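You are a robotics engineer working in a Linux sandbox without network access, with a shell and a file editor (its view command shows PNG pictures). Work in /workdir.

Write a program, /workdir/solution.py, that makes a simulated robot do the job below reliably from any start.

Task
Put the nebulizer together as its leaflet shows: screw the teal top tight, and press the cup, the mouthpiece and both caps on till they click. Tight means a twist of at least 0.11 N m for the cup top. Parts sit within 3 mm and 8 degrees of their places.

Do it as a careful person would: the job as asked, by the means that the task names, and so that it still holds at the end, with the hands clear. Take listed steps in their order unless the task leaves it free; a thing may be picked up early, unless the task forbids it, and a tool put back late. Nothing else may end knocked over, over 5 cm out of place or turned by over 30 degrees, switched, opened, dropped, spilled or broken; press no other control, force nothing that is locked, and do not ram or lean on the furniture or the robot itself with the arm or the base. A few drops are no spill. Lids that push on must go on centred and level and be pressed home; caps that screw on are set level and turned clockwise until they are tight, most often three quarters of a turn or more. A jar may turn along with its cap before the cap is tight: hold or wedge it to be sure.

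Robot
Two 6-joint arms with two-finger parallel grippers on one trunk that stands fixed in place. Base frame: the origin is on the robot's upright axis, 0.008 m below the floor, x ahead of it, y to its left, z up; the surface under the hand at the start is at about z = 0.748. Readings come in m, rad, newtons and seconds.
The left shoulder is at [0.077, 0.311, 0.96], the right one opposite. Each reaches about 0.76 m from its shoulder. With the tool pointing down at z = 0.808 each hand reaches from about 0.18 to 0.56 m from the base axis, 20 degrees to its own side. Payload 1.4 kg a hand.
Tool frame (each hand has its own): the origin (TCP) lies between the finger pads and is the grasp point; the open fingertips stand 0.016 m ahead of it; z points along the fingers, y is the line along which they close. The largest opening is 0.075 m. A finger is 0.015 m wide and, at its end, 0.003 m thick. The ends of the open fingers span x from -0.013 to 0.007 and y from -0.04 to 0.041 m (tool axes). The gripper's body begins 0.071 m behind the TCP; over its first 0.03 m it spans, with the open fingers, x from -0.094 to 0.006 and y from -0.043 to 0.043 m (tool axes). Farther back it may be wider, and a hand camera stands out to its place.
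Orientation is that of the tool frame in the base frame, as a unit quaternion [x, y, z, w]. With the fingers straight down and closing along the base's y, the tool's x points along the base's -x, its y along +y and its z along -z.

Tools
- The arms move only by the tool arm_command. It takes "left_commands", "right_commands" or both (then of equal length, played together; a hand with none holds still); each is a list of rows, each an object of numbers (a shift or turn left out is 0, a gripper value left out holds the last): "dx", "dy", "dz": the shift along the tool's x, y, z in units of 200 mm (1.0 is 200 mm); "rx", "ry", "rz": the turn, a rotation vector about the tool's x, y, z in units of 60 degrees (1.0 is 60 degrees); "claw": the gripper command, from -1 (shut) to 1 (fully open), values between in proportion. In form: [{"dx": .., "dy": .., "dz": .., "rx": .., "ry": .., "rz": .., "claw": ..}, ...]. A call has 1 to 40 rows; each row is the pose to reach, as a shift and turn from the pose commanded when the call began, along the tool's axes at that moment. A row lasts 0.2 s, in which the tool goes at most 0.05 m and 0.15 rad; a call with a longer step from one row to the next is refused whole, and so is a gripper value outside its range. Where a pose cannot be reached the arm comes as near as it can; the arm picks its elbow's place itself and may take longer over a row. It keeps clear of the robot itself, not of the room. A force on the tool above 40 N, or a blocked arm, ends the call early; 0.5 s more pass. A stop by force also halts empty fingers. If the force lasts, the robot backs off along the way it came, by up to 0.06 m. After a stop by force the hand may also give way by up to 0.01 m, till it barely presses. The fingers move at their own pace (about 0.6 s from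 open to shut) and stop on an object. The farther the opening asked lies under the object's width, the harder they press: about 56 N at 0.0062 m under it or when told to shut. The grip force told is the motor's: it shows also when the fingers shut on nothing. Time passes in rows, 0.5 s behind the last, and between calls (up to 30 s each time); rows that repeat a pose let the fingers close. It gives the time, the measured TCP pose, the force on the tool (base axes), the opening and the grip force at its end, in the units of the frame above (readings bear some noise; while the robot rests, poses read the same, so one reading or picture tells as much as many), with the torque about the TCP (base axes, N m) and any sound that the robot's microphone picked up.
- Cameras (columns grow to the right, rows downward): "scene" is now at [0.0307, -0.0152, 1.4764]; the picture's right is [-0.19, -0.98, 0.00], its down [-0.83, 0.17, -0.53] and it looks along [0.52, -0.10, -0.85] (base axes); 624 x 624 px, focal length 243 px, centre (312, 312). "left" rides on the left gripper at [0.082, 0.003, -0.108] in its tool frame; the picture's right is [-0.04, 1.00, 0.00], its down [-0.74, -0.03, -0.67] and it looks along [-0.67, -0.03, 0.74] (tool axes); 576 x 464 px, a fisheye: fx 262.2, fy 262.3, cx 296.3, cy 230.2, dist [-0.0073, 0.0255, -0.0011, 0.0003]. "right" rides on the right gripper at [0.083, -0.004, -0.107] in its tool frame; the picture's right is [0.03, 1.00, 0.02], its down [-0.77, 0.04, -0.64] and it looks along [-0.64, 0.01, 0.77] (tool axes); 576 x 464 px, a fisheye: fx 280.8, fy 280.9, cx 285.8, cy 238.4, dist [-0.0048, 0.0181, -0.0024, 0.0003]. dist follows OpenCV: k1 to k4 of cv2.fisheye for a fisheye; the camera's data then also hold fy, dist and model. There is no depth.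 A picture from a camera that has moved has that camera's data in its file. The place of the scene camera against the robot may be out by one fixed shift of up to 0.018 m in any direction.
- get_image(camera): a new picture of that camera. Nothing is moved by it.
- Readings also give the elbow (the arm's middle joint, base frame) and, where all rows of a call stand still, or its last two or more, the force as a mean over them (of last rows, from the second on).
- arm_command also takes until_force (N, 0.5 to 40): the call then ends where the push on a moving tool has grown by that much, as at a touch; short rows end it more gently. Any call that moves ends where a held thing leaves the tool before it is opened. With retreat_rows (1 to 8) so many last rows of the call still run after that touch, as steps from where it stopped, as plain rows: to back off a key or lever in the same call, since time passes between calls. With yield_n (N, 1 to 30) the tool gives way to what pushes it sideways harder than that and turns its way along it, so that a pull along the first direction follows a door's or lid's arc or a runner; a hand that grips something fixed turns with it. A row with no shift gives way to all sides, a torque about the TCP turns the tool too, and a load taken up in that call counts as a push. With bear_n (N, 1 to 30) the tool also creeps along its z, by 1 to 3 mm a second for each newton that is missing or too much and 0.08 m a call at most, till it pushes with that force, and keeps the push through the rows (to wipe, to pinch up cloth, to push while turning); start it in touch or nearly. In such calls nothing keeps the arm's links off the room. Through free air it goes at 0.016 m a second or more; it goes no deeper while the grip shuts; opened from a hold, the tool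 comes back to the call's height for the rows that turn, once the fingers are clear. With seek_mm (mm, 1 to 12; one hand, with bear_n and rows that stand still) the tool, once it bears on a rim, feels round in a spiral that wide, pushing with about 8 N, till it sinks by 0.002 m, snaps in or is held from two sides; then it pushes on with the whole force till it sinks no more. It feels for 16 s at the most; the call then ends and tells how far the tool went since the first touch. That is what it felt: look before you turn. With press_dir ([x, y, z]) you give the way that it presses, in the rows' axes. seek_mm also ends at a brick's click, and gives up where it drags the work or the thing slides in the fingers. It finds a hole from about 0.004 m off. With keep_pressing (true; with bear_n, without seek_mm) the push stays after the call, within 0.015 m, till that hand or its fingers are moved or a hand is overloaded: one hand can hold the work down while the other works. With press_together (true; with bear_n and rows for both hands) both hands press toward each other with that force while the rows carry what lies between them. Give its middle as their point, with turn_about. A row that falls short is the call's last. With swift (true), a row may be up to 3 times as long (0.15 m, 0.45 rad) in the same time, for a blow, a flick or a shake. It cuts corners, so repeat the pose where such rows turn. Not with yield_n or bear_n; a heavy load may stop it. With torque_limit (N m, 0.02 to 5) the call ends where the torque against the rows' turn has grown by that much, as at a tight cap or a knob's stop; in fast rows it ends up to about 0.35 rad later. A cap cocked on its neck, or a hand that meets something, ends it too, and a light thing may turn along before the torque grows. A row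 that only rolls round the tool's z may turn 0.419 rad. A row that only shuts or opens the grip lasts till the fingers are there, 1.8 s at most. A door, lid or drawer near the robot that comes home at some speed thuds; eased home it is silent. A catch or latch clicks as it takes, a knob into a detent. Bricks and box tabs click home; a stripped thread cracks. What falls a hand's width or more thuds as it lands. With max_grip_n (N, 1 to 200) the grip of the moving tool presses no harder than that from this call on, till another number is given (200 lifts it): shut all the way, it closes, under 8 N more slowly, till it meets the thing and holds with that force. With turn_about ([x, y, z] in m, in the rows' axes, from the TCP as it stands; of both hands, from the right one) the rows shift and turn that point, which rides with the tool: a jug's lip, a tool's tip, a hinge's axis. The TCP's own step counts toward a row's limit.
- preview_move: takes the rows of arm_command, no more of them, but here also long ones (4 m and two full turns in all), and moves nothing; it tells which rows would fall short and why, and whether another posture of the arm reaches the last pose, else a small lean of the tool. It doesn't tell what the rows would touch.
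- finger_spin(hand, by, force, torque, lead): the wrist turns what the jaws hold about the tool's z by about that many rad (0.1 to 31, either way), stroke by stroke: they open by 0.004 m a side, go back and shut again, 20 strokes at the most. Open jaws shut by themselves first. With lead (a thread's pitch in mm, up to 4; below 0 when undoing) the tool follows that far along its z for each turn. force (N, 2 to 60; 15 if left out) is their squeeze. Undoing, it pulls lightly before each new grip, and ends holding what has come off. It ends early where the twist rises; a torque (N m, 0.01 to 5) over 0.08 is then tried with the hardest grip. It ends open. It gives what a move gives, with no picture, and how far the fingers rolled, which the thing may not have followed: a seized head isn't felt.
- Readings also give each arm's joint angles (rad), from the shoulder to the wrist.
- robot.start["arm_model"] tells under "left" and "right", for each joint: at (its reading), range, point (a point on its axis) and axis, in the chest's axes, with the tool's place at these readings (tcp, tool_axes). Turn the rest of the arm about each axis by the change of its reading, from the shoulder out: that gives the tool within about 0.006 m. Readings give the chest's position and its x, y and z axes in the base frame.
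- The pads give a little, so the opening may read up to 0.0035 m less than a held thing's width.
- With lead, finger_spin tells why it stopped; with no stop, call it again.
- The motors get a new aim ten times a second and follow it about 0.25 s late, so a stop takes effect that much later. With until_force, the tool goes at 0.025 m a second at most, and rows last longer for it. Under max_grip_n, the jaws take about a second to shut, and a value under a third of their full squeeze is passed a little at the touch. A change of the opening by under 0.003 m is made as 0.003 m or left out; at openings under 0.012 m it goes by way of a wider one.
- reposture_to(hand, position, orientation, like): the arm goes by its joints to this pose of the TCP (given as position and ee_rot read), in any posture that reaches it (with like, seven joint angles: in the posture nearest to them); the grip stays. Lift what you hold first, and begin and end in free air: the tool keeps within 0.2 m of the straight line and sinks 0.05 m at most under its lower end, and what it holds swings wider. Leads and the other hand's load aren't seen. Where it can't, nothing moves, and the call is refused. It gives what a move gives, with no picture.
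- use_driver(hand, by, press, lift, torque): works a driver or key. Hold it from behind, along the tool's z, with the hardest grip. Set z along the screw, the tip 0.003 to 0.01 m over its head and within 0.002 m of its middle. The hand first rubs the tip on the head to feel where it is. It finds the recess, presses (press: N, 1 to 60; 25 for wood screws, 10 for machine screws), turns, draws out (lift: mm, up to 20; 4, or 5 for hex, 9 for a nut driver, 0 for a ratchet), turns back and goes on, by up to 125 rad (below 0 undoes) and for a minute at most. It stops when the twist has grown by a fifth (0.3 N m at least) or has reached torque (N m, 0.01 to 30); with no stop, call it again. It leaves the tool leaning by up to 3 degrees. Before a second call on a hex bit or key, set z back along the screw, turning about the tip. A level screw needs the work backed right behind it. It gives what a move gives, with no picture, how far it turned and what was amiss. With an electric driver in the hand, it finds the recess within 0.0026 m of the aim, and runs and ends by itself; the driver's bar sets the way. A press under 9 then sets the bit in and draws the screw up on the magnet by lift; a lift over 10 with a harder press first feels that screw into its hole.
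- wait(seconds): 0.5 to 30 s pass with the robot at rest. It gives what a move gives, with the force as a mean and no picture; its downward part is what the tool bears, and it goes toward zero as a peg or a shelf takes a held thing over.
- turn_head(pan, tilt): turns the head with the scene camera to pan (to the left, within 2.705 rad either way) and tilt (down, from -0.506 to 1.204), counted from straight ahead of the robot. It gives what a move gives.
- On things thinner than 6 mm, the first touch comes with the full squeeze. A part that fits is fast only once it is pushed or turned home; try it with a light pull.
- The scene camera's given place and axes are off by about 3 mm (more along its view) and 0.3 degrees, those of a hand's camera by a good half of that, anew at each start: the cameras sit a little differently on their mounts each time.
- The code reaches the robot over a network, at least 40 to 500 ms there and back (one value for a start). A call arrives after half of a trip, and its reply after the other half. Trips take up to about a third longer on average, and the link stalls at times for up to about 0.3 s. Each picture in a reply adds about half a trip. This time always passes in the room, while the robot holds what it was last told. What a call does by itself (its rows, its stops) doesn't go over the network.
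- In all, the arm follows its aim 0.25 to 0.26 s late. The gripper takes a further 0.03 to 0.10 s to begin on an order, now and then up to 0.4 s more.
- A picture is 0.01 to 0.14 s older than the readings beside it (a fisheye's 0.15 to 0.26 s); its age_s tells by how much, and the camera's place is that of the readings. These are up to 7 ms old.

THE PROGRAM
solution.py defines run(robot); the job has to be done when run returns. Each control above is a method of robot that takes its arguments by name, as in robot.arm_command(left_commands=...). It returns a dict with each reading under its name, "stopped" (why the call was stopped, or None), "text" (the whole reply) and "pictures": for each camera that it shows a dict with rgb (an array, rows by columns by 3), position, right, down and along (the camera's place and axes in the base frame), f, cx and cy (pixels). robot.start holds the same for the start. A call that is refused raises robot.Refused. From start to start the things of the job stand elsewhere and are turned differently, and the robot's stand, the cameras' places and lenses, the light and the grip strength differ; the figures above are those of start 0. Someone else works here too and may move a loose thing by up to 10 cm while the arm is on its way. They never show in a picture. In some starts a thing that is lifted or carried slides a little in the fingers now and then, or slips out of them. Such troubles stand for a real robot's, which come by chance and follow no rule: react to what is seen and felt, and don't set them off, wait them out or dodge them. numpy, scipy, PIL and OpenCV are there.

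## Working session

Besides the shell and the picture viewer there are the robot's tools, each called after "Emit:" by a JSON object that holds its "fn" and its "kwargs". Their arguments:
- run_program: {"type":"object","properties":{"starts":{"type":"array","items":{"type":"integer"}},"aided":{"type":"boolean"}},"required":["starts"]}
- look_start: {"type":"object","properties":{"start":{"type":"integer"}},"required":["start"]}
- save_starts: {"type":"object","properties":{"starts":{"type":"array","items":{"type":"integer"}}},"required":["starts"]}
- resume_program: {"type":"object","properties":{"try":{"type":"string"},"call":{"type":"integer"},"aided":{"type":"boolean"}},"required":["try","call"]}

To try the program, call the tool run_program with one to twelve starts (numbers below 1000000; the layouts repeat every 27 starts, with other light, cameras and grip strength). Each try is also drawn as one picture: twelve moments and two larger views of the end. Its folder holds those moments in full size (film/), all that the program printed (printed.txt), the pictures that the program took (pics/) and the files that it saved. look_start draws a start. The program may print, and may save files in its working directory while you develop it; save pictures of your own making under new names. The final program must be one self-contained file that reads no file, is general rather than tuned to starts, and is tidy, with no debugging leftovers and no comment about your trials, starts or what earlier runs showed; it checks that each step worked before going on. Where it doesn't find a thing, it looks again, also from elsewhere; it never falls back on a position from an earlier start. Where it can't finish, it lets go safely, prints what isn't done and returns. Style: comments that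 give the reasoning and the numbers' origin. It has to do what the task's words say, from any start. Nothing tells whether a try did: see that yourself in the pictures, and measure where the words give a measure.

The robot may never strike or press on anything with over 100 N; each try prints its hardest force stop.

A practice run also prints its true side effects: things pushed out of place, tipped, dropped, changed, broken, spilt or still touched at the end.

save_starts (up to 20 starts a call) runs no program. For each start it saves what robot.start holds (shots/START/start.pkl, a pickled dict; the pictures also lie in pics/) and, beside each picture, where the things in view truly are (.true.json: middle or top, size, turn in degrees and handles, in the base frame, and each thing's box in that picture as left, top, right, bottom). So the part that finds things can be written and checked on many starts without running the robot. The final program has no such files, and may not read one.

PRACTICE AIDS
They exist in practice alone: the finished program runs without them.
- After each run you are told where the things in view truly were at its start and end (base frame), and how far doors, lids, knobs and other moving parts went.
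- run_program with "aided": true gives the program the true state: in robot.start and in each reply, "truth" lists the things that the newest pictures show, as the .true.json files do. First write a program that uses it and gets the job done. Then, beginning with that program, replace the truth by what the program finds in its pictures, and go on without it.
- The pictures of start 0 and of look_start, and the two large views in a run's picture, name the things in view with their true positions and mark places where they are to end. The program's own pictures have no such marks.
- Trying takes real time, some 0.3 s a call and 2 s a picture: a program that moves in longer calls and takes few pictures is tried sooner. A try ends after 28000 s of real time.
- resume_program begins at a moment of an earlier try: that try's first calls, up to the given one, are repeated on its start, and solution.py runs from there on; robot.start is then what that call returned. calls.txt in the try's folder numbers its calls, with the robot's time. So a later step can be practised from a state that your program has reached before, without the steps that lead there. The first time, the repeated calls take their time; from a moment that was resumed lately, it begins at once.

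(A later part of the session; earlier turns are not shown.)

```bash
cd /workdir; cat src/i_hands.py src/j_fit.py
```

```text
# ------------------------------------------------------- taking and leaving parts

IN_HAND = np.array([2, 0.4, 2, 1, 2.5, 5])      # the pads leave a part free to slide and pitch, and to roll
AT_REST = np.array([1.5, 1.5, 0.5, 1, 1, 3])
MOUNTED = np.array([0.5, 0.5, 1.5, 1, 1, 3])


class Handler(Planner):
    """Takes parts, measures them and lets them down."""

    def measure(self, arm, part, watched=False):
        """Fit the hand and a part to a new picture, and to one of the other hand
        if that is watching. Returns the evidence for the part."""
        views = [self.picture(each) for each in (arm, self.other(arm))[:1 + watched]]
        local, at_home = part.link.local, watched or self.mounted(part.name)
        spun = [1] * 5 + [bool(KINDS[part.name].spout)]
        if part is arm.held:
            pivot = Link(local @ arm.hold.pinch, views[0].tool, IN_HAND * spun)
        else:
            pivot = Link(shift(*carry(local, part.solid.middle)), part.link.parent, MOUNTED * spun if at_home else AT_REST)
        twin = Thing(part.name, part.solid, Link(inv(pivot.local) @ local, pivot))
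        if part is arm.held and part.name == "air filter":
            twin.solid = squashed_filter(self.scale, arm.hold.pinch, arm.opening / arm.hold.width + 0.03)
        others = self.all_but(part.name) + [twin]
        marks = [thing for thing in self.all_but(part.name, *TRAYS)
                 if (self.mounted(thing.name) if at_home else norm(thing.middle - twin.middle) < 0.3)]
        for view in views:
            view.tool.give = 2 * view.tool.give
            standing = marks + [twin] * (part is not arm.held)
            snap(view.tool, [view], standing, others, 16)
            refine([view.tool], [view], standing, others)
        line = Outline(views[-1], self.compressor, others)
        if line.share > (0.3 if at_home else 0.6) and line.support() < 0.4:
            raise Trouble("the compressor is no longer where it was")
        if watched:
            views[1].blockers[1][0].link = views[0].tool
        follow(pivot, views, twin, others, 16)
        if part is arm.held and min(self.evidence(twin, [view]) for view in views) < FOUND:
            self.follow_slide(twin, views, others)
        refine([view.tool for view in views] + [pivot] + [thing.link for thing in marks if thing.link.give.any()],
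               views, marks + [twin], others)
        part.link.settle()
        part.link.prior = pivot.local @ twin.link.local
        for view in views:
            view.arm.trim = view.tool.pose @ inv(view.arm.true(view.read))
        dbg('ms', np.array([self.evidence(twin, [v]) for v in views] + [line.share, line.support()]), *[(v.tool.moved[:3] * 3).round(1) for v in views], (pivot.moved * pivot.give / np.repeat([MM, DEG], 3)).round(1), own(twin, self), tru(part.name, self))
        draw(views, [twin] + marks, others, twin)
        return self.evidence(twin, views)

    def follow_slide(self, twin, views, others):
        """Search three times as wide for a part that may have slid in the fingers.
        So wide a search finds something anyhow: it counts only if it is clearly better."""
        pivot = twin.link.parent
        give, near, evidence = pivot.give, pivot.local, self.evidence(twin, views)
        pivot.give = give * [3, 1, 3, 1, 3, 3]
        follow(pivot, views, twin, others, 40)
        pivot.settle()
        pivot.give = give
        dbg('slide', evidence, self.evidence(twin, views), twist(inv(near) @ pivot.local) / np.repeat([MM, DEG], 3))
        if self.evidence(twin, views) < evidence + 0.04:
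            pivot.prior = near

    def track(self, arm):
        """Measure the held part with both cameras."""
        if self.measure(arm, arm.held, watched=True) < GONE:
            raise Trouble(f"the {arm.held.name} is not to be made out in the fingers")

    def shut_on(self, hold, part, newtons):
        arm = hold.arm
        arm.hold = hold
        try:
            arm.grip(newtons)
        except Stopped:
            # The robot may take a part that yields to the first finger for a lost one.
            arm.grip(newtons)
        dbg('grip', arm.opening * 1e3, hold.width * 1e3, LOG.log[-1][2][arm.side + '_gripper_force'])
        # The foam filter gives a quarter of its width.
        if not 0.55 * hold.width < arm.opening < hold.width + 2.5 * MM:
            raise Missing(f"the fingers missed the {part.name}")

    def take_hold(self, hold, part, newtons):
        """Come down on a part from above, looking at it on the way, and grip it."""
        arm = hold.arm
        above = carry(part.pose, part.solid.skin)[:, 2].max() + 0.03 - (part.pose @ hold.grasp)[2, 3]
        self.park(self.other(arm))
        self.travel(arm, shift(z=above) @ part.pose @ hold.grasp, hold.width + SPREAD)
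        for shares in ((0.6, 0.3, 0), (0,)):
            if self.measure(arm, part) < GONE:
                raise Missing(f"the {part.name} is no longer where it was")
            for share in shares:
                arm.settle(shift(z=share * above) @ part.pose @ hold.grasp, (1.2 + share) * MM, (1.2 + 10 * share) * MM)
        self.shut_on(hold, part, newtons)

    def pick(self, hold, part):
        arm = hold.arm
        self.take_hold(hold, part, KINDS[part.name].squeeze)
        # The pads have brought the part's axis into their middle plane.
        pinch = inv(arm.pose) @ part.pose @ hold.pinch
        pinch = shift(pinch[0, 3], 0, pinch[2, 3]) @ ry(np.arctan2(pinch[0, 2], pinch[2, 2]))
        part.link = Link(pinch @ inv(hold.pinch))
        arm.held = self.things.pop(part.name)
        self.withdraw(arm)

    def lower(self, arm, goal, entry, enough):
        """Let the held part down toward a goal, past a rim at entry above it.
        Where it stays higher than enough, rub it about with a push of a few
        newtons until it drops in."""
        stalled, rubs = 0.0, 0
        for _ in range(50):
            miss = arm.miss(goal)
            height = -miss[2]
            # Friction alone can hold the arm through 15 mm of command, but then next to no force shows.
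            stuck = stalled > max(6, 20 - 3 * arm.force[2]) * MM
            if height < 1.5 * MM or (stuck and (height < enough or rubs == 3)):
                break
            if stuck:
                rubs, step = rubs + 1, 0.0
                turns = np.linspace(0, 6 * np.pi, 30)
                circles = (1.5 + rubs) * MM * np.sin(turns / 6)[:, None] * np.c_[np.cos(turns), np.sin(turns)]
                arm.play([arm.sidestep(miss[:2] + circle) for circle in circles])
            else:
                near_rim = abs(height - entry - 1.5 * MM) < 2.5 * MM
                step = 0.0 if near_rim and norm(miss[:2]) > 1.0 * MM else 2 * MM if height > entry - 3 * MM else min(4 * MM, height)
                arm.play([shift(z=-step) @ arm.sidestep(0.7 * miss[:2] * (norm(miss[:2]) > 0.4 * MM))])
            stalled = max(0.0, stalled + step - 1.3 * (height + arm.miss(goal)[2]))
        dbg('lowered', _, 'rubs', rubs, 'stalled', stalled * 1e3, arm.miss(goal) * 1e3, tru(arm.held.name, self))

    def let_go(self, arm):
        arm.held = arm.hold = None
        # Take off about half of the push, or the hand would jump as the fingers open.
        if arm.force[2] > 3:
            arm.play([shift(z=min(arm.force[2], 10) * MM) @ arm.sent], pace=0.05)
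        arm.open(arm.opening + RELEASE + 4 * MM)
        self.withdraw(arm)

    def set_down(self, arm, poses):
        """Put the held part on the table, in the first of these poses that the hand reaches."""
        part = arm.held
        for pose in poses:
            spin = self.best_spin(arm, pose)
            if spin is not None:
                self.park(self.other(arm))
                self.travel(arm, shift(z=0.03) @ pose @ spin @ inv(part.pose))
                # Aim 5 mm too low, so that it is the table that ends the move.
                self.lower(arm, shift(z=-5 * MM) @ pose @ spin @ inv(part.pose), -0.01, 0.05)
                part.link, part.evidence = Link(arm.pose @ part.pose), 0.0
                self.things[part.name] = part
                return self.let_go(arm)
        raise Trouble(f"the {part.name} cannot be put down")


# ---------------------------------------------------------------- fitting parts

LEAD = 3 * MM       # of the cup's thread, which takes two turns and a half
TIGHT_SEAT = 110.6  # the height in mm of the cup top's foot when it is tight
TWIST = 0.14        # N m beyond the joints' friction: a quarter over the 0.11 that is asked
# Grip times width. The pads slip at about 0.6 of it, 0.33 N m, which spares the thread.
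SCREW_GRIP = 0.55


class Fitter(Handler):
    """Puts the parts in their places and makes them fast."""

    def offset(self, part, pose):
        """How far a part at this pose is from home: sideways, upward, and turned."""
        at = inv(self.home(part.name)) @ pose
        turn = norm(twist(at)[3:]) if KINDS[part.name].spout else angle_between(at[:3, 2], UP)
        return norm(carry(at, UP * part.solid.middle[2])[:2]), at[2, 3], turn

    def mount(self, part, pose):
        """Count a part as sitting on the compressor from now on."""
        part.link = Link(inv(self.compressor.pose) @ pose, self.compressor.link, MOUNTED)
        self.things[part.name] = part

    def post_watcher(self, arm, tool, point, distance):
        """Have the other hand look at a point across this hand's own line of sight."""
        watcher = self.other(arm)
        facing, sight = self.facing(watcher, point), bearing(point[:2] - (tool @ arm.mount)[:2, 3])
        swing = min((wrap(sight + side * 80 * DEG - facing) for side in (1, -1)), key=abs)
        points = point + box((-0.025, 0.025), (-0.025, 0.025), (-0.03, 0, 0.02))
        before = self.compressor.pose
        self.travel(watcher, self.viewpoint(watcher, points, facing + swing, 20 * DEG, distance, [tool]), WIDEST)
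        if self.look(watcher).registered is False or norm((self.compressor.pose - before)[:2, 3]) > 0.01:
            raise Trouble("the compressor is no longer where it was")

    def insert(self, arm, spin, attempt):
        """Carry the held part over its place, line it up and let it down. The fingers stay on it."""
        part, kind = arm.held, KINDS[arm.held.name]
        entry = kind.entry * self.scale * MM

        def tool_at(height):
            return shift(z=height) @ self.home(part.name) @ spin @ inv(part.pose)

        self.travel(arm, tool_at(entry + HOVER))
        # A new attempt is watched from a new place, in case the view was at fault.
        self.post_watcher(arm, tool_at(entry), self.home(part.name)[:3, 3] + entry * UP, 0.22 + 0.03 * attempt)
        for height, across in ((0.012, 1.5), (0.005, 0.8)):
            self.track(arm)
            arm.settle(tool_at(entry + height), across * MM, 2.5 * MM)
        self.track(arm)
        enough = min(kind.bind * self.scale + 3, (kind.bind + kind.entry) * self.scale / 2) * MM
        self.listen()
        self.lower(arm, tool_at(0), entry, enough)
        above = 0.0
        if not self.clicked:
            # Little of the part shows now. It is the height that tells that it has gone in.
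            self.measure(arm, part, watched=True)
            aside, above, turn = self.offset(part, arm.pose @ part.pose @ inv(spin))
            if aside > 5 * MM or above > enough + 1 * MM or turn > 10 * DEG:
                raise Trouble(f"the {part.name} has not gone into its place")
        self.mount(part, shift(z=max(above, 0)) @ self.home(part.name) @ spin)
        arm.held = None

    def press(self, arm, part):
        """Push harder and harder until it clicks. A fit takes up to 25 N, and
        the joints' friction swallows about a sixth of the push."""
        rest = arm.sent
        # Near 30 N the soft arm lags so far that the robot calls it blocked, and relaxes it.
        with suppress(Stopped):
            for _ in range(7):
                if not self.clicked:
                    arm.play([arm.pushing(5, carry(inv(arm.pose), part.pose[:3, 3]))] * 2, pace=0.25)
                    dbg('p', _ * 5 + 5, (arm.read - rest)[:3, 3] * 1e3, arm.force)
            arm.play([rest], pace=0.5)
        if self.clicked:
            part.link.prior[2, 3] = KINDS[part.name].seat * self.scale * MM

    def swing_range(self, hold, top):
        """How far the hand can swing about the cup's axis, clockwise and the other way."""
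        cloud = self.obstacles(*(name for name, kind in KINDS.items() if kind.socket == CUP_SOCKET))

        def free(angle):
            pose = top.pose @ rz(angle) @ hold.grasp
            return hold.arm.ease(pose) > 0.2 and self.clearance(hold.arm.shape(hold.width + SPREAD), pose, cloud) > 0.012

        return [max(itertools.takewhile(free, way * np.arange(0, 76, 5) * DEG), key=abs, default=0.0) for way in (-1, 1)]

    def swing_of(self, hold, top):
        return bearing((inv(top.pose) @ hold.arm.pose @ inv(hold.grasp))[:2, 0])

    def stroke(self, hold, top, end):
        """Turn the gripped top until the hand is swung to end or the twist stops it.
        Returns the angle turned, and whether it was stopped."""
        arm, start, stopped = hold.arm, self.swing_of(hold, top), False
        angles = np.linspace(0, end - start, 2 + int(abs(end - start) / (4 * DEG)))[1:]
        # 4 mm too low bears on the thread with about 2 N.
        arc = [shift(z=-4 * MM) @ arm.reading_for(about(top.pose[:3, 3], rz(angle)) @ arm.pose) for angle in angles]
        try:
            arm.play(arc + arc[-1:], torque_limit=TWIST)
        except Stopped as why:
            stopped = "torque" in str(why)
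            if not stopped:
                raise
        angle = self.swing_of(hold, top) - start
        top.link.prior = shift(z=LEAD * angle / (2 * np.pi)) @ top.link.prior
        dbg('stroke', start / DEG, angle / DEG, stopped, 'T', arm.torque, 'F', arm.force, 'w', arm.opening * 1e3)
        return angle, stopped

    def regrip(self, hold, top, swing):
        """Open, swing the hand back about the top, measure both and grip again."""
        arm = hold.arm
        arm.open(hold.width + SPREAD)
        dbg('opened', twist(inv(arm.sent) @ arm.read) * np.repeat([1e3, 1 / DEG], 3))
        arc = [arm.reading_for(shift(z=3 * MM) @ top.pose @ rz(angle) @ hold.grasp)
               for angle in np.linspace(self.swing_of(hold, top), swing, 25)]
        arm.play(arc + arc[-1:])
        dbg('swung', twist(inv(arm.sent) @ arm.read) * np.repeat([1e3, 1 / DEG], 3))
        if self.measure(arm, top) < GONE:
            raise Missing(f"the {top.name} is no longer where it was")
        arm.settle(top.pose @ rz(swing) @ hold.grasp, 1.5 * MM, 1.5 * MM)
        self.shut_on(hold, top, SCREW_GRIP / hold.width)

    def screw(self, arm, top):
        """Turn the top clockwise, stroke by stroke, until the twist stops two
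        strokes in a row. The hand cannot reach it straight from above, so it
        swings about the cup's axis instead of its own."""
        hold, total, stops = arm.hold, 0.0, 0
        self.park(self.other(arm))
        last, first = self.swing_range(hold, top)
        self.shut_on(hold, top, SCREW_GRIP / hold.width)
        for _ in range(40):
            angle, stopped = self.stroke(hold, top, last)
            total, stops = total - angle, stops + 1 if stopped else 0
            if (stops > 1 and -angle < 30 * DEG) or total > 9 * np.pi:
                break
            self.regrip(hold, top, first)
        if stops and top.link.local[2, 3] < (TIGHT_SEAT * self.scale + 2.5) * MM:
            return
        # Stiff too high up, it is cocked on its thread: take it off for a new start.
        total = 2 * np.pi * ((KINDS[top.name].seat * self.scale * MM - top.link.local[2, 3]) / LEAD + 0.4)
        for _ in range(int(total / max(first - last, 0.5)) + 1):
            self.regrip(hold, top, last)
            self.stroke(hold, top, first)
        top.fix()
        raise Trouble(f"the {top.name} has not run down its thread")
```

```bash
cd /workdir; cat src/z_run.py; cat dev/rp.py; cat dev/p.sh
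```

```text
# ---------------------------------------------------------------------- the job

ATTEMPTS = 9        # for each step
AWKWARD = 9.5       # a hold's cost from which it may pay to lay the part down in between


class Job(Fitter):
    """The leaflet's steps, each checked, and taken up again after trouble."""

    def __init__(self, robot):
        super().__init__(robot)
        self.fast = set()           # the parts that have clicked or are screwed tight
        self.done = set()
        self.last_seen = dict.fromkeys(KINDS, np.array([0.45, 0.0]))    # at first, the middle of the reach
        self.tried = Counter()

    def resync(self, arm):
        """After a stop, the commanded pose is known only roughly. That will have to do if this is refused."""
        if not arm.in_step:
            with suppress(self.robot.Refused):
                arm.reposture(arm.read)

    def in_place(self, part):
        """Whether a part sits a little inside of the task's 3 mm and 8 degrees,
        but for the way that it has to be pressed or screwed down."""
        aside, above, turn = self.offset(part, part.pose)
        return aside < 2.5 * MM and -0.012 < above < (KINDS[part.name].bind + 2.5) * MM and turn < 7 * DEG

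    def find(self, name):
        """Make sure where a part is; it may turn out to be in its place."""
        if self.doubtful(name):
            self.locate(name, self.things[name].middle[:2] if name in self.things else self.last_seen[name])
            part = self.things[name]
            if self.in_place(part):
                self.mount(part, part.pose)
            else:
                self.fast.discard(name)
        return self.things[name]

    def fetch(self, part):
        """Take a part so that it can go home, and return the arm; or else lay it down handier."""
        hold = self.plan_home(part.name, part.pose)
        dbg('==', part.name, hold and (hold.arm.side, round(hold.pitch / DEG), round(float(hold.pinch[2, 3] * 1e3)), round(float(hold.cost), 1)))
        if hold is None or (hold.cost > AWKWARD and not self.tried["detour"]):
            self.tried["detour"] += 1
            cost, first, between = self.plan_detour(part.name)
            dbg('detour', cost)
            if cost < (hold.cost if hold else np.inf):
                self.pick(first, part)
                return self.set_down(first.arm, [between] + self.lay_bys(part.name, first.arm, shaky=True))
        if hold is None:
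            raise Missing(f"the {part.name} cannot be taken as it seems to lie")
        self.pick(hold, part)
        return hold.arm

    def bring(self, arm):
        """Put the held part in its place. True if the same hold will do to finish the step."""
        part, roughly = arm.held, arm.hold.roughly
        spin = self.best_spin(arm, self.home(part.name, roughly))
        attempt = self.tried["insert"] % 4
        self.tried["insert"] += 1
        if spin is None or attempt == 3:
            self.set_down(arm, self.lay_bys(part.name, arm, shaky=True))
            return False
        self.insert(arm, spin, attempt)
        if roughly and not self.clicked:
            self.let_go(arm)
            self.measure(arm, part, watched=True)
            if KINDS[part.name].spout:
                part.fix()
                part.evidence = SURE
            return False
        return True

    def make_fast(self, arm, part):
        if part.name == "cup top":
            return self.screw(arm, part)
        self.tried["press"] += 1
        self.press(arm, part)
        if not self.clicked:
            # The next attempt grips it anew; every second one also lifts it off.
            if self.tried["press"] % 2 == 0:
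                part.fix()
            raise Trouble(f"the {part.name} has not clicked")

    def advance(self, name):
        """One attempt at a step, from whatever state the last one left."""
        arm = next((arm for arm in self.arms if arm.held), None)
        part = arm.held if arm else self.find(name)
        watched = not self.mounted(name)
        if watched:
            arm = arm or self.fetch(part)
            if not (arm and self.bring(arm)):
                return
        if name not in self.fast and (KINDS[name].bind or name == "cup top"):
            if not arm:
                hold = self.plan(name, part.pose, self.home(name))
                if hold is None:
                    raise Missing(f"the {name} cannot be reached")
                arm = hold.arm
                self.take_hold(hold, part, KINDS[name].squeeze)
            self.make_fast(arm, part)
            self.fast.add(name)
        if arm:
            self.let_go(arm)
            self.resync(arm)
            seen = self.measure(arm, part, watched and name != "cup top") > GONE
            if not (seen and (name in self.fast or self.in_place(part))):
                raise Missing(f"the {name} has not stayed in its place")
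        self.done.add(name)

    def get_clear(self):
        """Let go of what is not carried, draw the hands away and bring them into step."""
        for arm in self.arms:
            part, arm.held = arm.held, None
            if part:
                self.last_seen[part.name] = arm.pose[:2, 3]
                with suppress(Stopped):
                    arm.grip(KINDS[part.name].squeeze)
                arm.held = part if arm.opening > 0.4 * arm.hold.width else None
            if arm.hold and not arm.held:
                self.let_go(arm)
            elif not self.is_clear(arm):
                self.withdraw(arm)
            self.resync(arm)

    def step(self, name):
        """Work at a step until it is done or the attempts are used up."""
        self.tried.clear()
        self.listen()
        troubled = False
        for _ in range(ATTEMPTS):
            try:
                if troubled:
                    self.get_clear()
                    self.park_both()
                    self.loosen(0.005)
                    self.find_compressor(min(self.arms, key=lambda arm: (bool(arm.held), norm((arm.base - self.compressor.pose)[:2, 3]))), 1)
                    troubled = False
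                self.advance(name)
            except (Trouble, self.robot.Refused) as why:
                print(f"{name}: {why}")
                dbg('TROUBLE', _tb.extract_tb(why.__traceback__)[-2].name)
                troubled = True
                if isinstance(why, Missing) and name in self.things:
                    self.things[name].fix()
                    self.things[name].evidence = 0.0
            if name in self.done:
                return
        raise Trouble(f"the {name} could not be fitted")

    def inspect(self):
        """A last look at the whole: a part that should show and does not is to do again."""
        views = self.overview(self.arms[1], self.compressor.pose[:2, 3], 0.15, (-25, 15))
        fitted = [thing for thing in self.all_but() if self.mounted(thing.name)]
        self.align(views, [])
        for part in fitted[1:]:
            shown = np.mean([Outline(view, part, fitted).share for view in views])
            dbg('inspect', part.name, shown, self.evidence(part, views), tru(part.name, self))
            if shown > 0.4 and self.evidence(self.fitted(part.name, part.pose, views, AT_REST), views) < GONE / 2:
                self.last_seen[part.name] = self.things.pop(part.name).middle[:2]
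                self.done.discard(part.name)

    def assemble(self):
        self.survey()
        for _ in range(3):
            for name in KINDS:
                if name not in self.done:
                    self.step(name)
            self.inspect()
            if len(self.done) == len(KINDS):
                return

    def stand_back(self):
        self.get_clear()
        for arm in self.arms:
            if arm.held:
                self.set_down(arm, self.lay_bys(arm.held.name, arm, shaky=True))
        self.park_both()


def run(robot):
    job = Job(robot)
    for stage in (job.assemble, job.stand_back):
        try:
            stage()
        except (Trouble, robot.Refused) as why:
            print(f"Stopped: {why}")
    left = [name for name in KINDS if name not in job.done]
    print("Not done: " + ", ".join(left) if left else "The nebulizer is assembled.")
# offline replay of a run with its own source: rp.py RUN [source]; leaves the frames of the last exception in FR
import sys,pickle,traceback,os,io,contextlib
class End(BaseException): pass
class Replay:
    class Refused(Exception): pass
    def __init__(s,run,upto=None): s.log=pickle.load(open(f'/workdir/runs/{run}/log.pkl','rb'));s.start=s.log[0][2];s.i=0;s.upto=upto or len(s.log)-1
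    def __getattr__(s,n):
        def f(**k):
            s.i+=1
            if s.i>s.upto: raise End()
            m,kk,r=s.log[s.i]
            if m!=n: print('DIVERGED',s.i,m,n,file=sys.stderr);raise End()
            if 'refused' in r: raise s.Refused(r['refused'])
            return r
        return f
def replay(run,src=None,upto=None):
    import types
    M=types.ModuleType('sol');sys.modules['sol']=M;G=M.__dict__
    src=src or f'/workdir/runs/{run}/solution.py'
    exec(compile(open(src).read(),src,'exec'),G)
    G['np'].set_printoptions(precision=2,suppress=True,linewidth=200)
    G['LOG']=G['_Log'](Replay(run,upto));G['_draw']=G['draw'];G['draw']=lambda *a,**k:None;FR={}
    try:
        with contextlib.redirect_stdout(io.StringIO()): G['_run'](G['LOG'])
    except BaseException as e:
        print('ended at',G['LOG'].r.i,repr(e));tb=e.__traceback__
        while tb: FR[tb.tb_frame.f_code.co_name]=dict(tb.tb_frame.f_locals);tb=tb.tb_next
    return G,FR
def current():
    import types,glob
    M=types.ModuleType('sol');sys.modules['sol']=M;G=M.__dict__
    for f in sorted(glob.glob('/workdir/src/[a-z]_*.py'))+['/workdir/dev/tail.py']: exec(compile(open(f).read(),f,'exec'),G)
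    G['np'].set_printoptions(precision=2,suppress=True,linewidth=200);G['dbg']=lambda *a:print(*a);G['tru']=lambda *a:''
    return G
def state(run,upto):
    """(G of the current source, FR) at a call of a run; cached"""
    f=f'/tmp/st_{run}_{upto}.pkl'
    if not os.path.exists(f):
        G,FR=replay(run,upto=upto)
        class P(pickle.Pickler):
            def persistent_id(s,o):
                import types
                return 'x' if isinstance(o,(G['_Log'],Replay,types.GeneratorType,types.MethodType,BaseException)) or (isinstance(o,types.FunctionType) and '<' in o.__qualname__) else None
        FR.pop('replay');FR.pop('f',None);FR['truth']=G['LOG'].truth;P(open(f,'wb')).dump(FR)
    G=current()
    class U(pickle.Unpickler):
        def persistent_load(s,p): return None
    return G,U(open(f,'rb')).load()
#!/bin/bash
# p.sh RUN START : the printed text, squeezed
grep -v '^ *$' /workdir/runs/$(printf %03d $((10#$1)))_start$2/printed.txt | sed 's/  */ /g;s/\[ /[/g;s/ \]/]/g' | cut -c1-${3:-170}
```

```bash
cd /workdir; for d in runs/02[01]_start*; do grep -H -A1 'slide' $d/printed.txt | sed 's/  */ /g' | sed 's/runs.//;s/.printed.txt//' | cut -c1-200; done | grep -v '^--' | head -70
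```

```text
020_start65:[82] slide 0.26 0.27 [-3.87 0.14 1. 0.26 0.34 -0. ]
020_start65-[82] ms [0.33 0.1 0.67 0.67] [ 0. -0.3 0.1] [ 0. -0.1 0.1] [ 0.1 -0.1 -0. -0.1 -0.1 0. ] E 1.1 0.5 61.7 t2 y75 T -0.4 -0.4 61.1 t2 y-13
020_start65:[192] slide 0.29 0.3 [ 0.15 -0.01 -0.03 -0.03 0.18 -0. ]
020_start65-[192] ms [0.34 0.17 0.8 0.66] [ 0.1 -0.1 0.2] [ 0.2 0.1 -0.2] [ 0. -0. 0. 0.1 0.2 0. ] E -0.4 -1.0 84.4 t0 y60 T -0.6 -2.6 83.3 t1 y-109
020_start65:[196] slide 0.32 0.33 [ 0.36 -0.01 -0.05 -0.08 0.82 -0. ]
020_start65-[196] ms [0.4 0.17 0.8 0.67] [-0.2 0.1 0.1] [0. 0. 0.] [ 0.2 -0. -0. 0. 0.4 0. ] E 0.2 -0.1 80.1 t1 y60 T -0.5 -1.7 79.5 t1 y-109
020_start65:[205] slide 0.09 0.08 [ 2.32 -0.09 -0.78 0.02 -1.54 0. ]
020_start65-[205] ms [0.08 0.1 0.77 0.65] [ 0.4 -0.4 -0.3] [ 0. 0.1 -0. ] [ 0.1 0. -0. 0.3 -0.1 0. ] E 0.4 0.1 62.1 t1 y60 T -0.5 -1.7 61.5 t1 y-109
020_start65:[344] slide 0.05 0.05 [ 0. 0. 0. 0. -0.01 0. ]
020_start65-[344] ms [0.08 0. 0.57 0.73] [-0.4 0. -0.4] [ 0. -0.1 -0.1] [0. 0. 0. 0. 0. 0.] E -0.1 -0.4 87.9 t1 y60 T -0.5 0.1 87.1 t2 y32
020_start65:[519] slide 0.24 0.23 [-0.09 0.02 0.03 0.03 0.01 0.13]
020_start65-[519] ms [0.29 0.19 0.19 0.76] [ 0. -0.2 -0.1] [-0.7 0.1 -0.3] [ 0.1 0.1 0. -0.1 0.1 0.1] E 0.6 -21.0 158.3 t0 y1 T -1.7 -20.8 156.3 t1 y-3
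020_start67:[92] slide 0.13 0.15 [ 1.01 -0.03 0.67 -0.07 6.07 0. ]
020_start67-[92] ms [0.11 0.1 0.84 0.64] [-0.2 0.2 -0.1] [ 0. -0. -0.3] [-0.2 -0. 0.2 -0. 0.4 0. ] E -0.1 0.2 62.0 t2 y45 T -0.1 -0.0 61.3 t2 y-42
020_start67:[158] slide 0.2 0.21 [ 0.68 -0.08 0.08 0.22 2.98 -0. ]
020_start67-[158] ms [0.29 0.14 0.59 0.67] [-0.1 -0.6 -0.4] [ 0.1 0.1 -0.1] [ 0.1 -0. 0.1 0.2 0.6 0. ] E 0.4 0.5 62.3 t1 y60 T -0.1 -0.0 62.2 t1 y174
020_start67:[224] slide 0.14 0.1 [ 0.78 -0.03 -0.51 -0.02 1.12 -0. ]
020_start67-[224] ms [0.09 0.19 0.76 0.68] [ 0.2 0. -0.2] [-0.1 0. 0. ] [-0. -0. 0. 0. 0.1 0. ] E 0.4 -0.2 62.5 t0 y60 T 0.9 -0.6 61.0 t0 y-105
020_start67:[304] slide 0.22 0.22 [ 0.12 0.02 -0.18 -0. 0.23 -0. ]
020_start67-[304] ms [0.27 0.16 0.48 0.7 ] [-0.4 0.1 -0.6] [ 0.1 -0.1 0. ] [ 0.1 0. -0.1 0. 0.2 0. ] E -0.0 -0.3 67.0 t0 y105 T -0.4 0.4 65.8 t0 y39
020_start67:[361] slide 0.27 0.28 [ 0.08 -0.03 -0.09 0.06 0.07 -0. ]
020_start67-[361] ms [0.38 0.19 0.63 0.7 ] [ 0.4 0.4 -0.4] [ 0. -0. 0.1] [-0. -0.1 0. 0.1 0. 0. ] E -0.7 -0.1 106.1 t1 y45 T -1.4 -0.6 105.9 t2 y-123
020_start67:[372] slide 0.03 0.04 [ 0.52 -0. 0.45 -0.01 5.54 0. ]
020_start67-[372] ms [0.05 0. 0.63 0.68] [-0.1 -0.1 -0.4] [-0.1 -0.2 0.3] [-0. -0. 0. -0. -0.4 0. ] E 0.0 0.4 87.7 t2 y45 T -0.4 0.3 87.3 t1 y-123
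020_start68:[73] slide 0.23 0.23 [ 0.52 -0.02 -0.2 -0.03 0.43 -0. ]
020_start68-[73] ms [0.25 0.18 0.85 0.71] [ 0.4 -0.5 0.1] [-0. 0. 0.] [ 0.1 -0. -0. 0. 0.1 0. ] E 1.0 0.1 80.4 t0 y75 T 0.0 -1.1 80.2 t6 y164
020_start68:[92] slide 0.19 0.17 [-1.49 0.01 -0.67 -0. -6.25 0. ]
020_start68-[92] ms [0.12 0.19 0.82 0.73] [-0.6 -1.5 -0.8] [ 0. -0. -0.1] [-0.2 -0. 0.1 0.1 0. 0. ] E 0.3 -0.8 62.2 t1 y75 T 0.0 -1.1 61.8 t6 y164
020_start68:[145] slide 0.16 0.16 [-0.01 0. -0.03 -0.03 -0.07 0. ]
020_start68-[145] ms [0.15 0.19 0.67 0.75] [ 0.1 -0.6 -0.3] [ 0.1 0.1 -0. ] [-0. -0.1 0. 0.2 0.1 0. ] E 0.3 -0.1 62.3 t2 y75 T 0.1 -0.1 61.7 t2 y76
020_start68:[205] slide 0.06 0.05 [ 0.04 0.02 -0.18 -0. -0.45 0. ]
020_start68-[205] ms [0.03 0.14 0.81 0.68] [ 0.3 -0. -0.3] [ 0. 0.1 -0. ] [ 0. -0.1 -0.2 0. -0. 0. ] E 0.2 -0.2 59.1 t0 y60 T 0.2 0.5 60.5 t2 y146
020_start68:[250] slide 0.29 0.29 [-0.09 0. 0.05 0.02 0.01 0. ]
020_start68-[250] ms [0.36 0.11 0.7 0.68] [-0.1 -0.7 0.4] [ 0.2 0.4 -0.7] [ 0.1 0. -0. 0.1 0.1 0. ] E 4.8 -3.1 119.2 t2 y105 T 3.7 -4.2 117.7 t2 y33
020_start68:[255] slide 0.29 0.28 [-0.02 0. 0.01 0. -0.02 -0. ]
020_start68-[255] ms [0.34 0.19 0.7 0.69] [-0.3 0.3 -0.3] [ 0.1 -0.1 -0.1] [ 0.1 -0. -0. -0. -0. 0. ] E -0.4 0.0 93.8 t0 y105 T -1.0 -1.0 92.4 t0 y33
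020_start68:[258] slide 0.29 0.28 [-0.3 -0. 0.25 -0.02 -0.3 -0. ]
020_start68-[258] ms [0.39 0.17 0.7 0.69] [-0. 0.2 -0.1] [ 0.1 -0. 0.1] [ 0.1 0. -0.1 0. 0.1 0. ] E -0.5 0.3 88.3 t0 y105 T -1.0 -1.0 86.6 t0 y33
020_start68:[332] slide 0.02 0.02 [ 0. 0.01 -0.8 -0.03 5.56 0. ]
020_start68-[332] ms [0.03 0. 0.64 0.73] [-0.6 -0.8 -0.4] [-0. 0.1 0.1] [-0. -0. 0. -0. -0.3 0. ] E 0.7 0.2 88.9 t2 y60 T -0.1 -1.1 86.7 t2 y87
020_start68:[474] slide 0.19 0.19 [-0.04 0. -0.03 -0.09 -0.16 -0.15]
020_start68-[474] ms [0.24 0.15 0.1 0.77] [ 0.3 -0.1 1.6] [0.7 1. 0.4] [-0.5 -0. 0.2 -0. -0.1 -0.1] E 3.4 -24.9 174.4 t2 y-0 T 2.5 -25.5 173.1 t2 y-1
020_start68:[478] slide 0.19 0.19 [ 0.05 -0.01 -0.05 -0.08 0.02 -0.09]
020_start68-[478] ms [0.23 0.15 0.11 0.76] [ 0.1 0.4 -0.5] [ 0.3 -0.4 -0.1] [-0.1 -0. -0. -0. -0. -0.1] E -1.2 -20.3 166.5 t1 y1 T -2.1 -21.4 165.4 t1 y0
020_start68:[483] slide 0.18 0.19 [ 0.17 0.05 -0.13 -0.19 0.4 -26.11]
020_start68-[483] ms [0.24 0.15 0.1 0.77] [ 0.1 0.9 -0. ] [-0.7 0.1 -0.6] [-0.3 -0. 0.1 0. -0.2 -0.1] E -1.1 -20.8 159.8 t0 y0 T -2.2 -22.4 158.6 t1 y0
020_start70:[79] slide 0.1 0.12 [ 2.36 -0.05 -0.13 -0.04 6.78 0. ]
020_start70-[79] ms [0.12 0.05 0.82 0.69] [ 0. -0.4 -0. ] [ 0.1 0. -0.1] [ 0. 0. -0. -0. 0.2 0. ] E -0.3 -0.9 61.7 t1 y60 T 0.1 -0.2 60.8 t0 y-28
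020_start70:[135] slide 0.14 0.14 [ 0.01 -0.02 -0.04 -0.01 -0.08 0. ]
020_start70-[135] ms [0.13 0.12 0.5 0.67] [-0.3 -1. -0.1] [-0. -0. -0.] [-0.1 -0. 0. 0.1 -0.1 0. ] E 0.4 -0.5 62.2 t2 y60 T 1.0 -0.3 61.5 t1 y-99
020_start70:[200] slide 0.07 0.08 [ 0.2 0.02 -0.2 0. 0.54 0. ]
020_start70-[200] ms [0.06 0.15 0.76 0.63] [ 0.4 -0.5 -0.5] [-0.1 -0.1 -0. ] [ 0.1 -0. -0.1 0. 0.1 0. ] E 0.4 -0.1 62.4 t1 y60 T -0.0 0.2 60.8 t1 y79
020_start70:[327] slide 0.04 0.04 [ 0.77 0.01 0.32 -0.01 6.32 0. ]
020_start70-[327] ms [0.05 0. 0.61 0.71] [-0.4 -0.3 -0.7] [ 0.1 -0.3 0.2] [-0. -0. 0. -0. -0.2 0. ] E 0.7 -0.1 88.9 t3 y60 T 0.7 -0.5 87.7 t0 y-142
020_start72:[131] slide 0.26 0.17 [-2.03 0.01 0.08 0.01 -3.84 -0. ]
020_start72-[131] ms [0.33 0. 0.71 0.74] [ 0. -0.5 -0.2] [-0. -0. 0.1] [-0.1 -0. -0. -0. -0.1 0. ] E 0.6 0.3 62.6 t0 y120 T 0.3 -0.1 62.4 t1 y75
020_start72:[199] slide 0.19 0.19 [-0.04 -0.01 0. 0.01 -0.09 0. ]
020_start72-[199] ms [0.21 0.17 0.7 0.74] [-1.1 -0.2 -0.3] [ 0.1 0. -0.1] [-0. -0. 0. 0.1 -0.1 0. ] E 0.3 0.3 62.4 t1 y45 T 0.3 -0.1 62.6 t1 y112
020_start72:[259] slide 0.05 0.03 [ 1.32 -0.06 1.63 -0.01 -2.56 0. ]
020_start72-[259] ms [0.02 0.12 0.88 0.69] [ 0.1 0. -0.1] [ 0.1 0.3 -0.1] [-0.1 0. 0. 0. 0. 0. ] E 0.1 -0.1 62.4 t1 y45 T 0.5 0.5 61.2 t1 y169
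020_start72:[298] slide 0.21 0.2 [-0.05 0.01 0.06 0. -0.06 0. ]
020_start72-[298] ms [0.31 0.13 0.73 0.74] [-1.4 1.2 -1.3] [-0.1 0. -0. ] [ 0.2 -0. -0.1 0. 0.2 0. ] E 0.4 -0.5 95.3 t1 y90 T -0.2 -1.7 89.4 t1 y4
020_start72:[373] slide 0.04 0.05 [ 1.85 0.05 0.56 0.08 7.08 -0. ]
020_start72-[373] ms [0.06 0. 0.63 0.76] [-0.4 -0. 0.1] [ 0.1 -0.1 0.1] [0.1 0. 0. 0. 0. 0. ] E 0.4 0.0 87.8 t1 y45 T 0.2 0.4 86.9 t2 y-112
020_start73:[80] slide 0.26 0.27 [-0.15 0.01 0.05 -0. -0.1 -0. ]
020_start73-[80] ms [0.26 0.18 0.82 0.73] [-0. -0.5 -0.2] [-0. -0. 0.] [-0.2 0. 0.1 -0. 0. 0. ] E -0.4 -2.6 63.1 t1 y90 T 0.8 0.2 61.1 t3 y-126
020_start73:[194] slide 0.11 0.11 [ 0.16 -0.01 -0.07 0.01 0.37 -0. ]
020_start73-[194] ms [0.11 0.1 0.84 0.75] [-0.3 -1.5 0. ] [ 0. -0. 0.] [ 0. -0. -0. 0. -0. 0.] E 0.5 -0.3 62.0 t0 y90 T 0.1 -1.0 60.8 t1 y-120
020_start73:[321] slide 0.03 0.05 [ 0.7 0.01 0.39 0.02 5.49 -0. ]
020_start73-[321] ms [0.05 0. 0.72 0.77] [ 0.1 -1.6 -0.1] [0. 0.1 0.1] [ 0. 0. -0. 0. -0. 0.] E 0.4 -0.1 88.0 t2 y90 T -0.2 -0.2 86.2 t1 y11
```

```bash
cd /workdir; dev/p.sh 21 75 200 | awk '/== medicine/{f=1} f' | head -50; echo ======; dev/p.sh 21 78 200 | awk '/== medicine/{f=1} f' | head -30
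```

```text
[207] == medicine cup ('right', -42, 29, 9.0)
[211] ms [0.37 0.53 0.55] [0.2 0.8 -0.6] [0.2 -0.2 0.4 -0.2 -0.3 0.1] E 166.1 -45.9 -3.6 t90 y-59 T 165.8 -47.2 -3.6 t90 y-122
[217] ms [0.35 0.56 0.48] [0.2 0.1 -0.1] [-1.2 0.4 0.2 -0. 0. 0.1] E 166.1 -47.2 -3.3 t90 y-59 T 165.8 -47.2 -3.6 t90 y-122
[218] grip 35.9 37.69 59.9
medicine cup: the left camera cannot get a view
[226] TROUBLE post_watcher
 !232 None ['right hand out of reach, approached as far as the arm can: row 21 (row 21: the arm would meet the other arm; short by 0.021 m and 0.07 rad)']
medicine cup: the right hand was stopped: out of reach
[232] TROUBLE travel
 !239 None ['right hand out of reach, approached as far as the arm can: row 21 (row 21: the arm would meet the other arm; short by 0.021 m and 0.07 rad)']
medicine cup: the right hand was stopped: out of reach
[239] TROUBLE travel
[267] lowered 20 rubs 0 stalled 11.47 [-2.01 -1.86 -6.69] T 48.0 -206.4 -6.8 t92 y-29
[286] find medicine cup 0.48 [334.06 -60.29 767.51] 0.0
[286] == medicine cup ('left', 56, 34, 4.5)
[290] ms [0.54 0.17 0.84] [1.1 -1.1 1.7] [0.6 -0.1 0.1 0.1 -0.2 -0.2] E 51.7 -204.2 -7.5 t89 y-45 T 50.7 -204.5 -7.8 t90 y37
[298] ms [0.55 0.06 0.84] [-0.3 0.3 0.3] [0.3 -0.3 0.2 0.1 -0.1 0.] E 51.9 -203.8 -7.3 t89 y-44 T 50.7 -204.5 -7.8 t90 y37
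[299] grip 36.3 37.69 60.0
[310] ms [0.32 0.2 0.87 0.63] [0.6 -2.3 -0.1] [0.4 -1.4 -0.5] [-0.3 -0.1 -0.5 -0. 0.5 0.] E 4.1 -0.8 121.6 t1 y74 T 4.2 -1.2 121.8 t1 y-115
[315] ms [0.31 0.26 0.87 0.65] [-0.2 -0.4 -0.4] [0.1 0. 0.1] [0.5 -0.1 -0.1 0.1 0.7 0.] E 0.5 -0.3 92.8 t1 y75 T 0.5 -0.1 93.1 t1 y-115
[320] ms [0.25 0.31 0.87 0.63] [0.4 0.8 0.] [-0.1 -0.1 0.] [0.2 -0.1 0.2 0.2 0.3 0.] E -0.5 0.3 86.0 t1 y75 T -0.8 0.6 86.8 t1 y-114
[333] lowered 13 rubs 3 stalled 0.0 [-0.14 0.79 -1.43] T 0.2 0.9 66.6 t0 y-115
[335] slide 0.28 0.28 [0. 0.02 0.07 -0.02 0.48 0.]
[335] ms [0.16 0.38 0.87 0.6] [0.1 0.6 -0.5] [-0.2 0.3 0.3] [0.1 0. -0.1 -0.1 0.2 0.] E 0.3 0.4 66.8 t1 y75 T 0.2 0.9 66.6 t0 y-115
[345] ms [0.34 0.42 0.87 0.63] [0.7 1.6 0.7] [0.1 0. -0.] [-0.1 0. 0. -0.2 0.2 0.] E -0.1 0.0 66.8 t0 y75 T 0.5 -0.1 66.6 t0 y-114
[349] ms [0.41 0.63 0.79] [-0.3 -1.7 -0.3] [0.1 0.1 0.3 -0.1 -0.1 0.] E 0.1 0.1 67.0 t0 y75 T 0.5 -0.1 66.6 t0 y-114
[355] ms [0.31 0.66 0.75] [0.4 -0.2 -0.3] [0.1 -0. -0.5 -0.6 -0.7 0.] E 0.1 0.1 66.5 t1 y75 T 0.5 -0.1 66.6 t0 y-114
[356] grip 36.3 37.64 60.0
[357] p 5 [1.44 -1.29 5.31] [0.7 0.6 5.7]
[358] p 10 [0.54 -0.79 3.51] [-0.2 -0.4 10.1]
[359] p 15 [-0.96 -1.49 1.01] [-0.9 0.1 14.5]
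 !360 None ['heard: snap']
[360] p 20 [-2.46 -1.69 -2.09] [-0.4 -0.5 19.1]
[370] ms [0.41 0.62 0.78] [0.4 1. 1.5] [0.1 -0.1 0.4 0.4 0.2 0.] E 0.2 -0.1 65.5 t1 y75 T 0.5 -0.1 65.5 t0 y-114
[370] == mist baffle ('left', 42, 44, 5.4)
[374] ms [0.49 0.31 0.53] [-1.7 2.5 1.8] [1.4 1. 0.8 -0.2 -0.7 -0.1] E -321.1 -44.8 2.4 t1 y107 T -318.2 -44.2 4.6 t0 y-155
[380] ms [0.45 0.3 0.55] [-0.6 0.5 0.4] [0.2 0.3 0.3 0. -1.2 -0.1] E -321.4 -44.6 2.7 t2 y107 T -318.2 -44.2 4.6 t0 y-155
[381] grip 10.3 11.29 22.1
[393] ms [0.47 0.33 0.71 0.78] [0.6 -1.3 -0.2] [0. -0.8 -0.2] [-1.2 -0.2 0.9 -0.2 -0.2 0.] E -0.8 -3.2 144.7 t1 y75 T -0.9 -2.8 145.9 t1 y173
[397] ms [0.32 0.27 0.72 0.77] [0.2 -0.2 -0.1] [0.2 -0.2 0.2] [0.9 -0. -0.6 0.2 1.5 0.] E -0.2 -1.1 116.1 t1 y75 T -0.2 -1.4 117.3 t2 y173
[402] ms [0.31 0.28 0.72 0.78] [0. -0.2 -0.1] [-0. -0.1 0.] [0.2 -0.1 -0. 0.4 0.1 0.] E 0.1 -0.3 109.1 t1 y75 T -0.5 -0.4 110.9 t1 y173
[411] lowered 9 rubs 0 stalled 0.0 [0.3 -0. 0.49] T 0.5 -0.1 87.5 t1 y173
[413] slide 0.03 0.04 [0.14 0.01 0.31 -0.07 4.07 -0.]
[413] ms [0.05 0. 0.72 0.79] [0.2 0.2 -0.2] [0.2 -0.2 -0.] [0.1 -0. 0.1 0.1 1. 0.] E -0.0 -0.7 87.8 t3 y75 T 0.5 -0.1 87.5 t1 y173
[422] ms [0.34 0.34 0.72 0.78] [0.2 -0.3 0.4] [-0. -0.1 0.1] [-0. -0.2 -0.1 0.1 -0. 0.] E 0.1 -0.0 87.7 t0 y75 T -0.5 -0.4 87.5 t0 y173
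[422] == cup top ('right', 28, 40, 4.6)
[426] ms [0.48 0.45 0.57] [-1. 0.8 0.1] [-0.4 0.4 0.1 0.1 1. 0.5] E 313.7 21.1 0.1 t1 y110 T 313.3 20.0 0.3 t0 y-94
[434] ms [0.39 0.39 0.51] [0.7 0. -0.6] [-0.3 -0.1 -0. -0.1 0.5 0.5] E 314.0 20.8 0.0 t2 y110 T 313.3 20.0 0.3 t0 y-94
[437] grip 18.5 19.76 60.5
[449] ms [0.49 0.58 0.58 0.75] [0.1 -1.2 -0.3] [-0. 0.4 -0.] [0.2 0. -0. 0.3 0.3 0.] E 0.8 2.4 161.5 t1 y135 T 0.9 2.2 161.8 t2 y-68
======
[211] == medicine cup None
[211] detour inf
medicine cup: the medicine cup cannot be taken as it seems to lie
[211] TROUBLE advance
[225] find valve cap 0.39 [553.06 -189.5 759.25] 1.0
[225] find cup top 0.39 [495.52 -286.59 772.67] 1.0
[225] find mouthpiece 0.34 [561.01 -265.39 777.01] 1.0
[225] find medicine cup 0.33 [515.56 -204.26 771.96] 0.0
[225] == medicine cup ('right', -42, 58, 41.7)
[228] ms [0.35 0.82 0.59] [-0.9 -0.9 0.9] [-0.1 -0.7 0.2 0.6 -0. 0.7] E 159.8 -33.2 -3.8 t90 y-82 T 158.8 -32.6 -4.1 t90 y141
[241] ms [0.23 0.43 0.6] [4.3 3.1 -3.6] [3.1 -1.5 -0.3 -0.5 -0. 1.2] E 161.2 -30.1 -4.1 t89 y-58 T 156.7 -25.7 -4.1 t90 y89
[246] grip 38.1 40.1 52.8
[258] slide 0.2 0.18 [0.58 -0.17 0.53 0.41 3.6 0.02]
[258] ms [0.23 0.16 0.77 0.73] [0.5 -0.8 -1.] [1.1 -0.3 -0.7] [-0. 0.1 -0.2 -0.7 0.3 0.] E 0.2 -1.1 118.5 t1 y165 T -0.3 -3.5 117.6 t7 y-21
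[263] ms [0.25 0.37 0.77 0.73] [-0.2 -0.3 0.1] [0.3 0.1 -0.2] [-0.2 0.2 -0.6 -1.4 0.1 0.] E 0.0 -0.2 93.6 t2 y165 T -1.3 -2.5 93.7 t7 y-21
[268] ms [0.3 0.36 0.75 0.74] [-0.3 0.2 0.1] [0.2 0.1 -0.2] [-0. 0.2 -0.2 -1.6 0.4 0.] E -0.0 0.6 85.3 t3 y165 T -0.4 -0.5 85.7 t7 y-21
[281] lowered 13 rubs 0 stalled 11.39 [-1.8 -1.38 -2.38] T -0.4 2.5 67.8 t6 y-22
[283] ms [0.29 0.22 0.73 0.74] [0.1 0.1 -0.5] [-0. 0.1 -0.2] [-0.2 0.1 -0.2 -0.8 -2.1 0.] E 0.4 2.7 67.6 t3 y165 T -0.4 2.5 67.8 t6 y-22
[294] ms [0.33 0.26 0.7 0.73] [1. -1.3 2.9] [-0. -0.2 0.2] [0.3 -0.2 -2.3 0.3 -0.1 0.] E 0.3 -0.2 65.4 t0 y165 T 0.6 0.5 65.8 t0 y-23
[298] ms [0.32 0.55 0.74] [0.6 -1.2 -0.2] [-0. -0.1 1.5 -0.7 -0. 0.] E 0.3 -0.2 66.8 t0 y165 T 0.6 0.5 65.8 t0 y-23
[305] ms [0.28 0.63 0.7] [-0.3 0.1 -0.6] [-0.1 -0. -0.2 -0.6 -0.4 0.] E 0.2 -0.2 66.7 t1 y165 T 0.6 0.5 65.8 t0 y-23
[307] grip 38.7 40.1 53.1
[308] p 5 [2.22 0.05 7.06] [1.9 0.2 8.3]
[309] p 10 [1.32 0.35 5.16] [-0.3 -0.2 11.6]
 !310 None ['heard: snap']
[310] p 15 [-0.98 -0.65 1.76] [-0.9 -0.5 14.7]
[320] ms [0.34 0.62 0.74] [0.7 1.2 1.2] [0.2 -0.2 0.6 0.5 0.1 0.] E 0.4 -0.4 65.6 t1 y165 T -0.4 0.5 64.8 t0 y-23
[320] == mist baffle ('left', 49, 47, 5.2)
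[324] ms [0.4 0.73 0.62] [-0.5 0.9 0.6] [-0. -0. 0.4 -0.3 -1. -0.] E -210.4 -36.3 3.5 t1 y92 T -210.2 -37.1 3.9 t0 y-104
[330] ms [0.29 0.84 0.5] [-0.5 -0.6 -0.1] [1. 0. -0. -0.2 -1.1 -0.2] E -210.4 -35.3 3.4 t2 y92 T -210.2 -37.1 3.9 t0 y-104
```

```bash
cd /workdir; for d in runs/02[01]_start*; do sed 's/  */ /g' $d/printed.txt | awk -v d=${d##*/} '/slide/{if($4-$3>=0.035){print d,prev; print d,$0; f=1; next}} f{print d,$0; f=0} {prev=substr($0,1,60)}' | cut -c1-200; done
```

```text
021_start113 [82] lowered 9 rubs 0 stalled 0.0 [ 0.08 -0.29 -0.32] T -0.5
021_start113 [84] slide 0.18 0.25 [ 1.32 -0.12 -1.26 -0.26 6.51 -0.01]
021_start113 [84] ms [0.27 0.18 0.9 0.71] [-0.6 -0.1 -0.1] [-0. 0.2 -0.1] [ 0. -0. 0. -0. 0.2 0. ] E 0.1 -0.2 60.6 t4 y75 T -0.5 -0.5 61.7 t1 y2
021_start75 [630] lowered 8 rubs 0 stalled 3.79 [-0.51 -0.54 -1.48] T -0
021_start75 [632] slide 0.26 0.35 [-1.31 0.05 0.39 -0.26 -5.99 -0. ]
021_start75 [632] ms [0.3 0.39 0.28 0.79] [-0.3 -0. -0. ] [-0.1 -0.3 0.2] [-0.2 0.1 0. -0.2 -0.3 0. ] E -0.8 1.0 180.7 t6 y90 T -0.8 0.6 182.2 t2 y131
021_start76 [226] lowered 7 rubs 0 stalled 0.0 [-0.33 0.2 0.04] T 0.8 0.
021_start76 [228] slide 0.12 0.17 [ 1.25 -0.09 10.04 0.05 3.02 0.01]
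021_start76 [228] ms [0.13 0.22 0.9 0.62] [-0.1 -0.1 -0.3] [-0.3 0.1 0.1] [ 0.1 -0. 0. -0.1 0.1 0. ] E 0.3 0.3 71.4 t3 y90 T 0.8 0.3 61.2 t0 y94
021_start77 [48] grip 14.4 21.21 13.1
021_start77 [60] slide 0.25 0.29 [ 3.17 -0.04 -1.14 0.05 8.07 -0.02]
021_start77 [60] ms [0.32 0.27 1. 0.59] [0.3 1.3 1.4] [ 0.4 2. -0.2] [ 0. -0. -0. 0.1 0.3 0. ] E 0.2 1.7 101.4 t7 y59 T 0.1 1.3 101.1 t1 y-17
021_start77 [88] lowered 13 rubs 2 stalled 4.44 [ 0.86 0.09 -0.65] T -0.
021_start77 [90] slide 0.18 0.22 [-1.68 0.02 0.96 0.1 -5.43 0. ]
021_start77 [90] ms [0.21 0.09 1. 0.59] [-0. 0.5 -0. ] [0. 0.1 0.2] [0. 0. 0. 0. 0. 0.] E -0.6 -0.9 61.8 t1 y60 T -0.7 -1.4 62.4 t8 y-16
021_start78 [84] lowered 13 rubs 0 stalled 0.23 [-0.53 0.46 -1.32] T 0.8
021_start78 [86] slide 0.13 0.22 [ 1.25 -0.24 -1.75 -0.18 8.79 -0.01]
021_start78 [86] ms [0.3 0.09 0.63 0.69] [0. 0.1 0.1] [ 0. -0. -0.1] [-0. -0. 0. -0. 0.1 0. ] E 0.5 -0.8 60.0 t8 y106 T 0.8 0.6 60.8 t1 y72
021_start85 [82] lowered 8 rubs 0 stalled 0.0 [-0.35 0.28 -1.03] T -0.9 
021_start85 [84] slide 0.1 0.17 [ 1.06 0.03 5.4 -0.19 3.54 -0.01]
021_start85 [84] ms [0.18 0.12 0.89 0.64] [ 0.1 0.7 -0.2] [-0.1 -0. 0.1] [ 0.1 0. -0. -0. 0.2 0. ] E -2.4 -1.5 67.8 t2 y60 T -0.9 -0.6 62.5 t1 y158
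021_start93 [418] lowered 9 rubs 0 stalled 0.0 [-0.32 -0.07 -0.26] T 0.5
021_start93 [420] slide 0.08 0.14 [ 0.68 -0.02 0.66 -0.08 6.66 0.01]
021_start93 [420] ms [0.18 0. 0.56 0.8 ] [-0.1 -0.2 -0.3] [ 0.1 0. -0.1] [ 0. -0. -0. -0.1 0.4 0. ] E 1.3 -2.6 88.6 t5 y75 T 0.5 -0.6 88.3 t1 y-176
```

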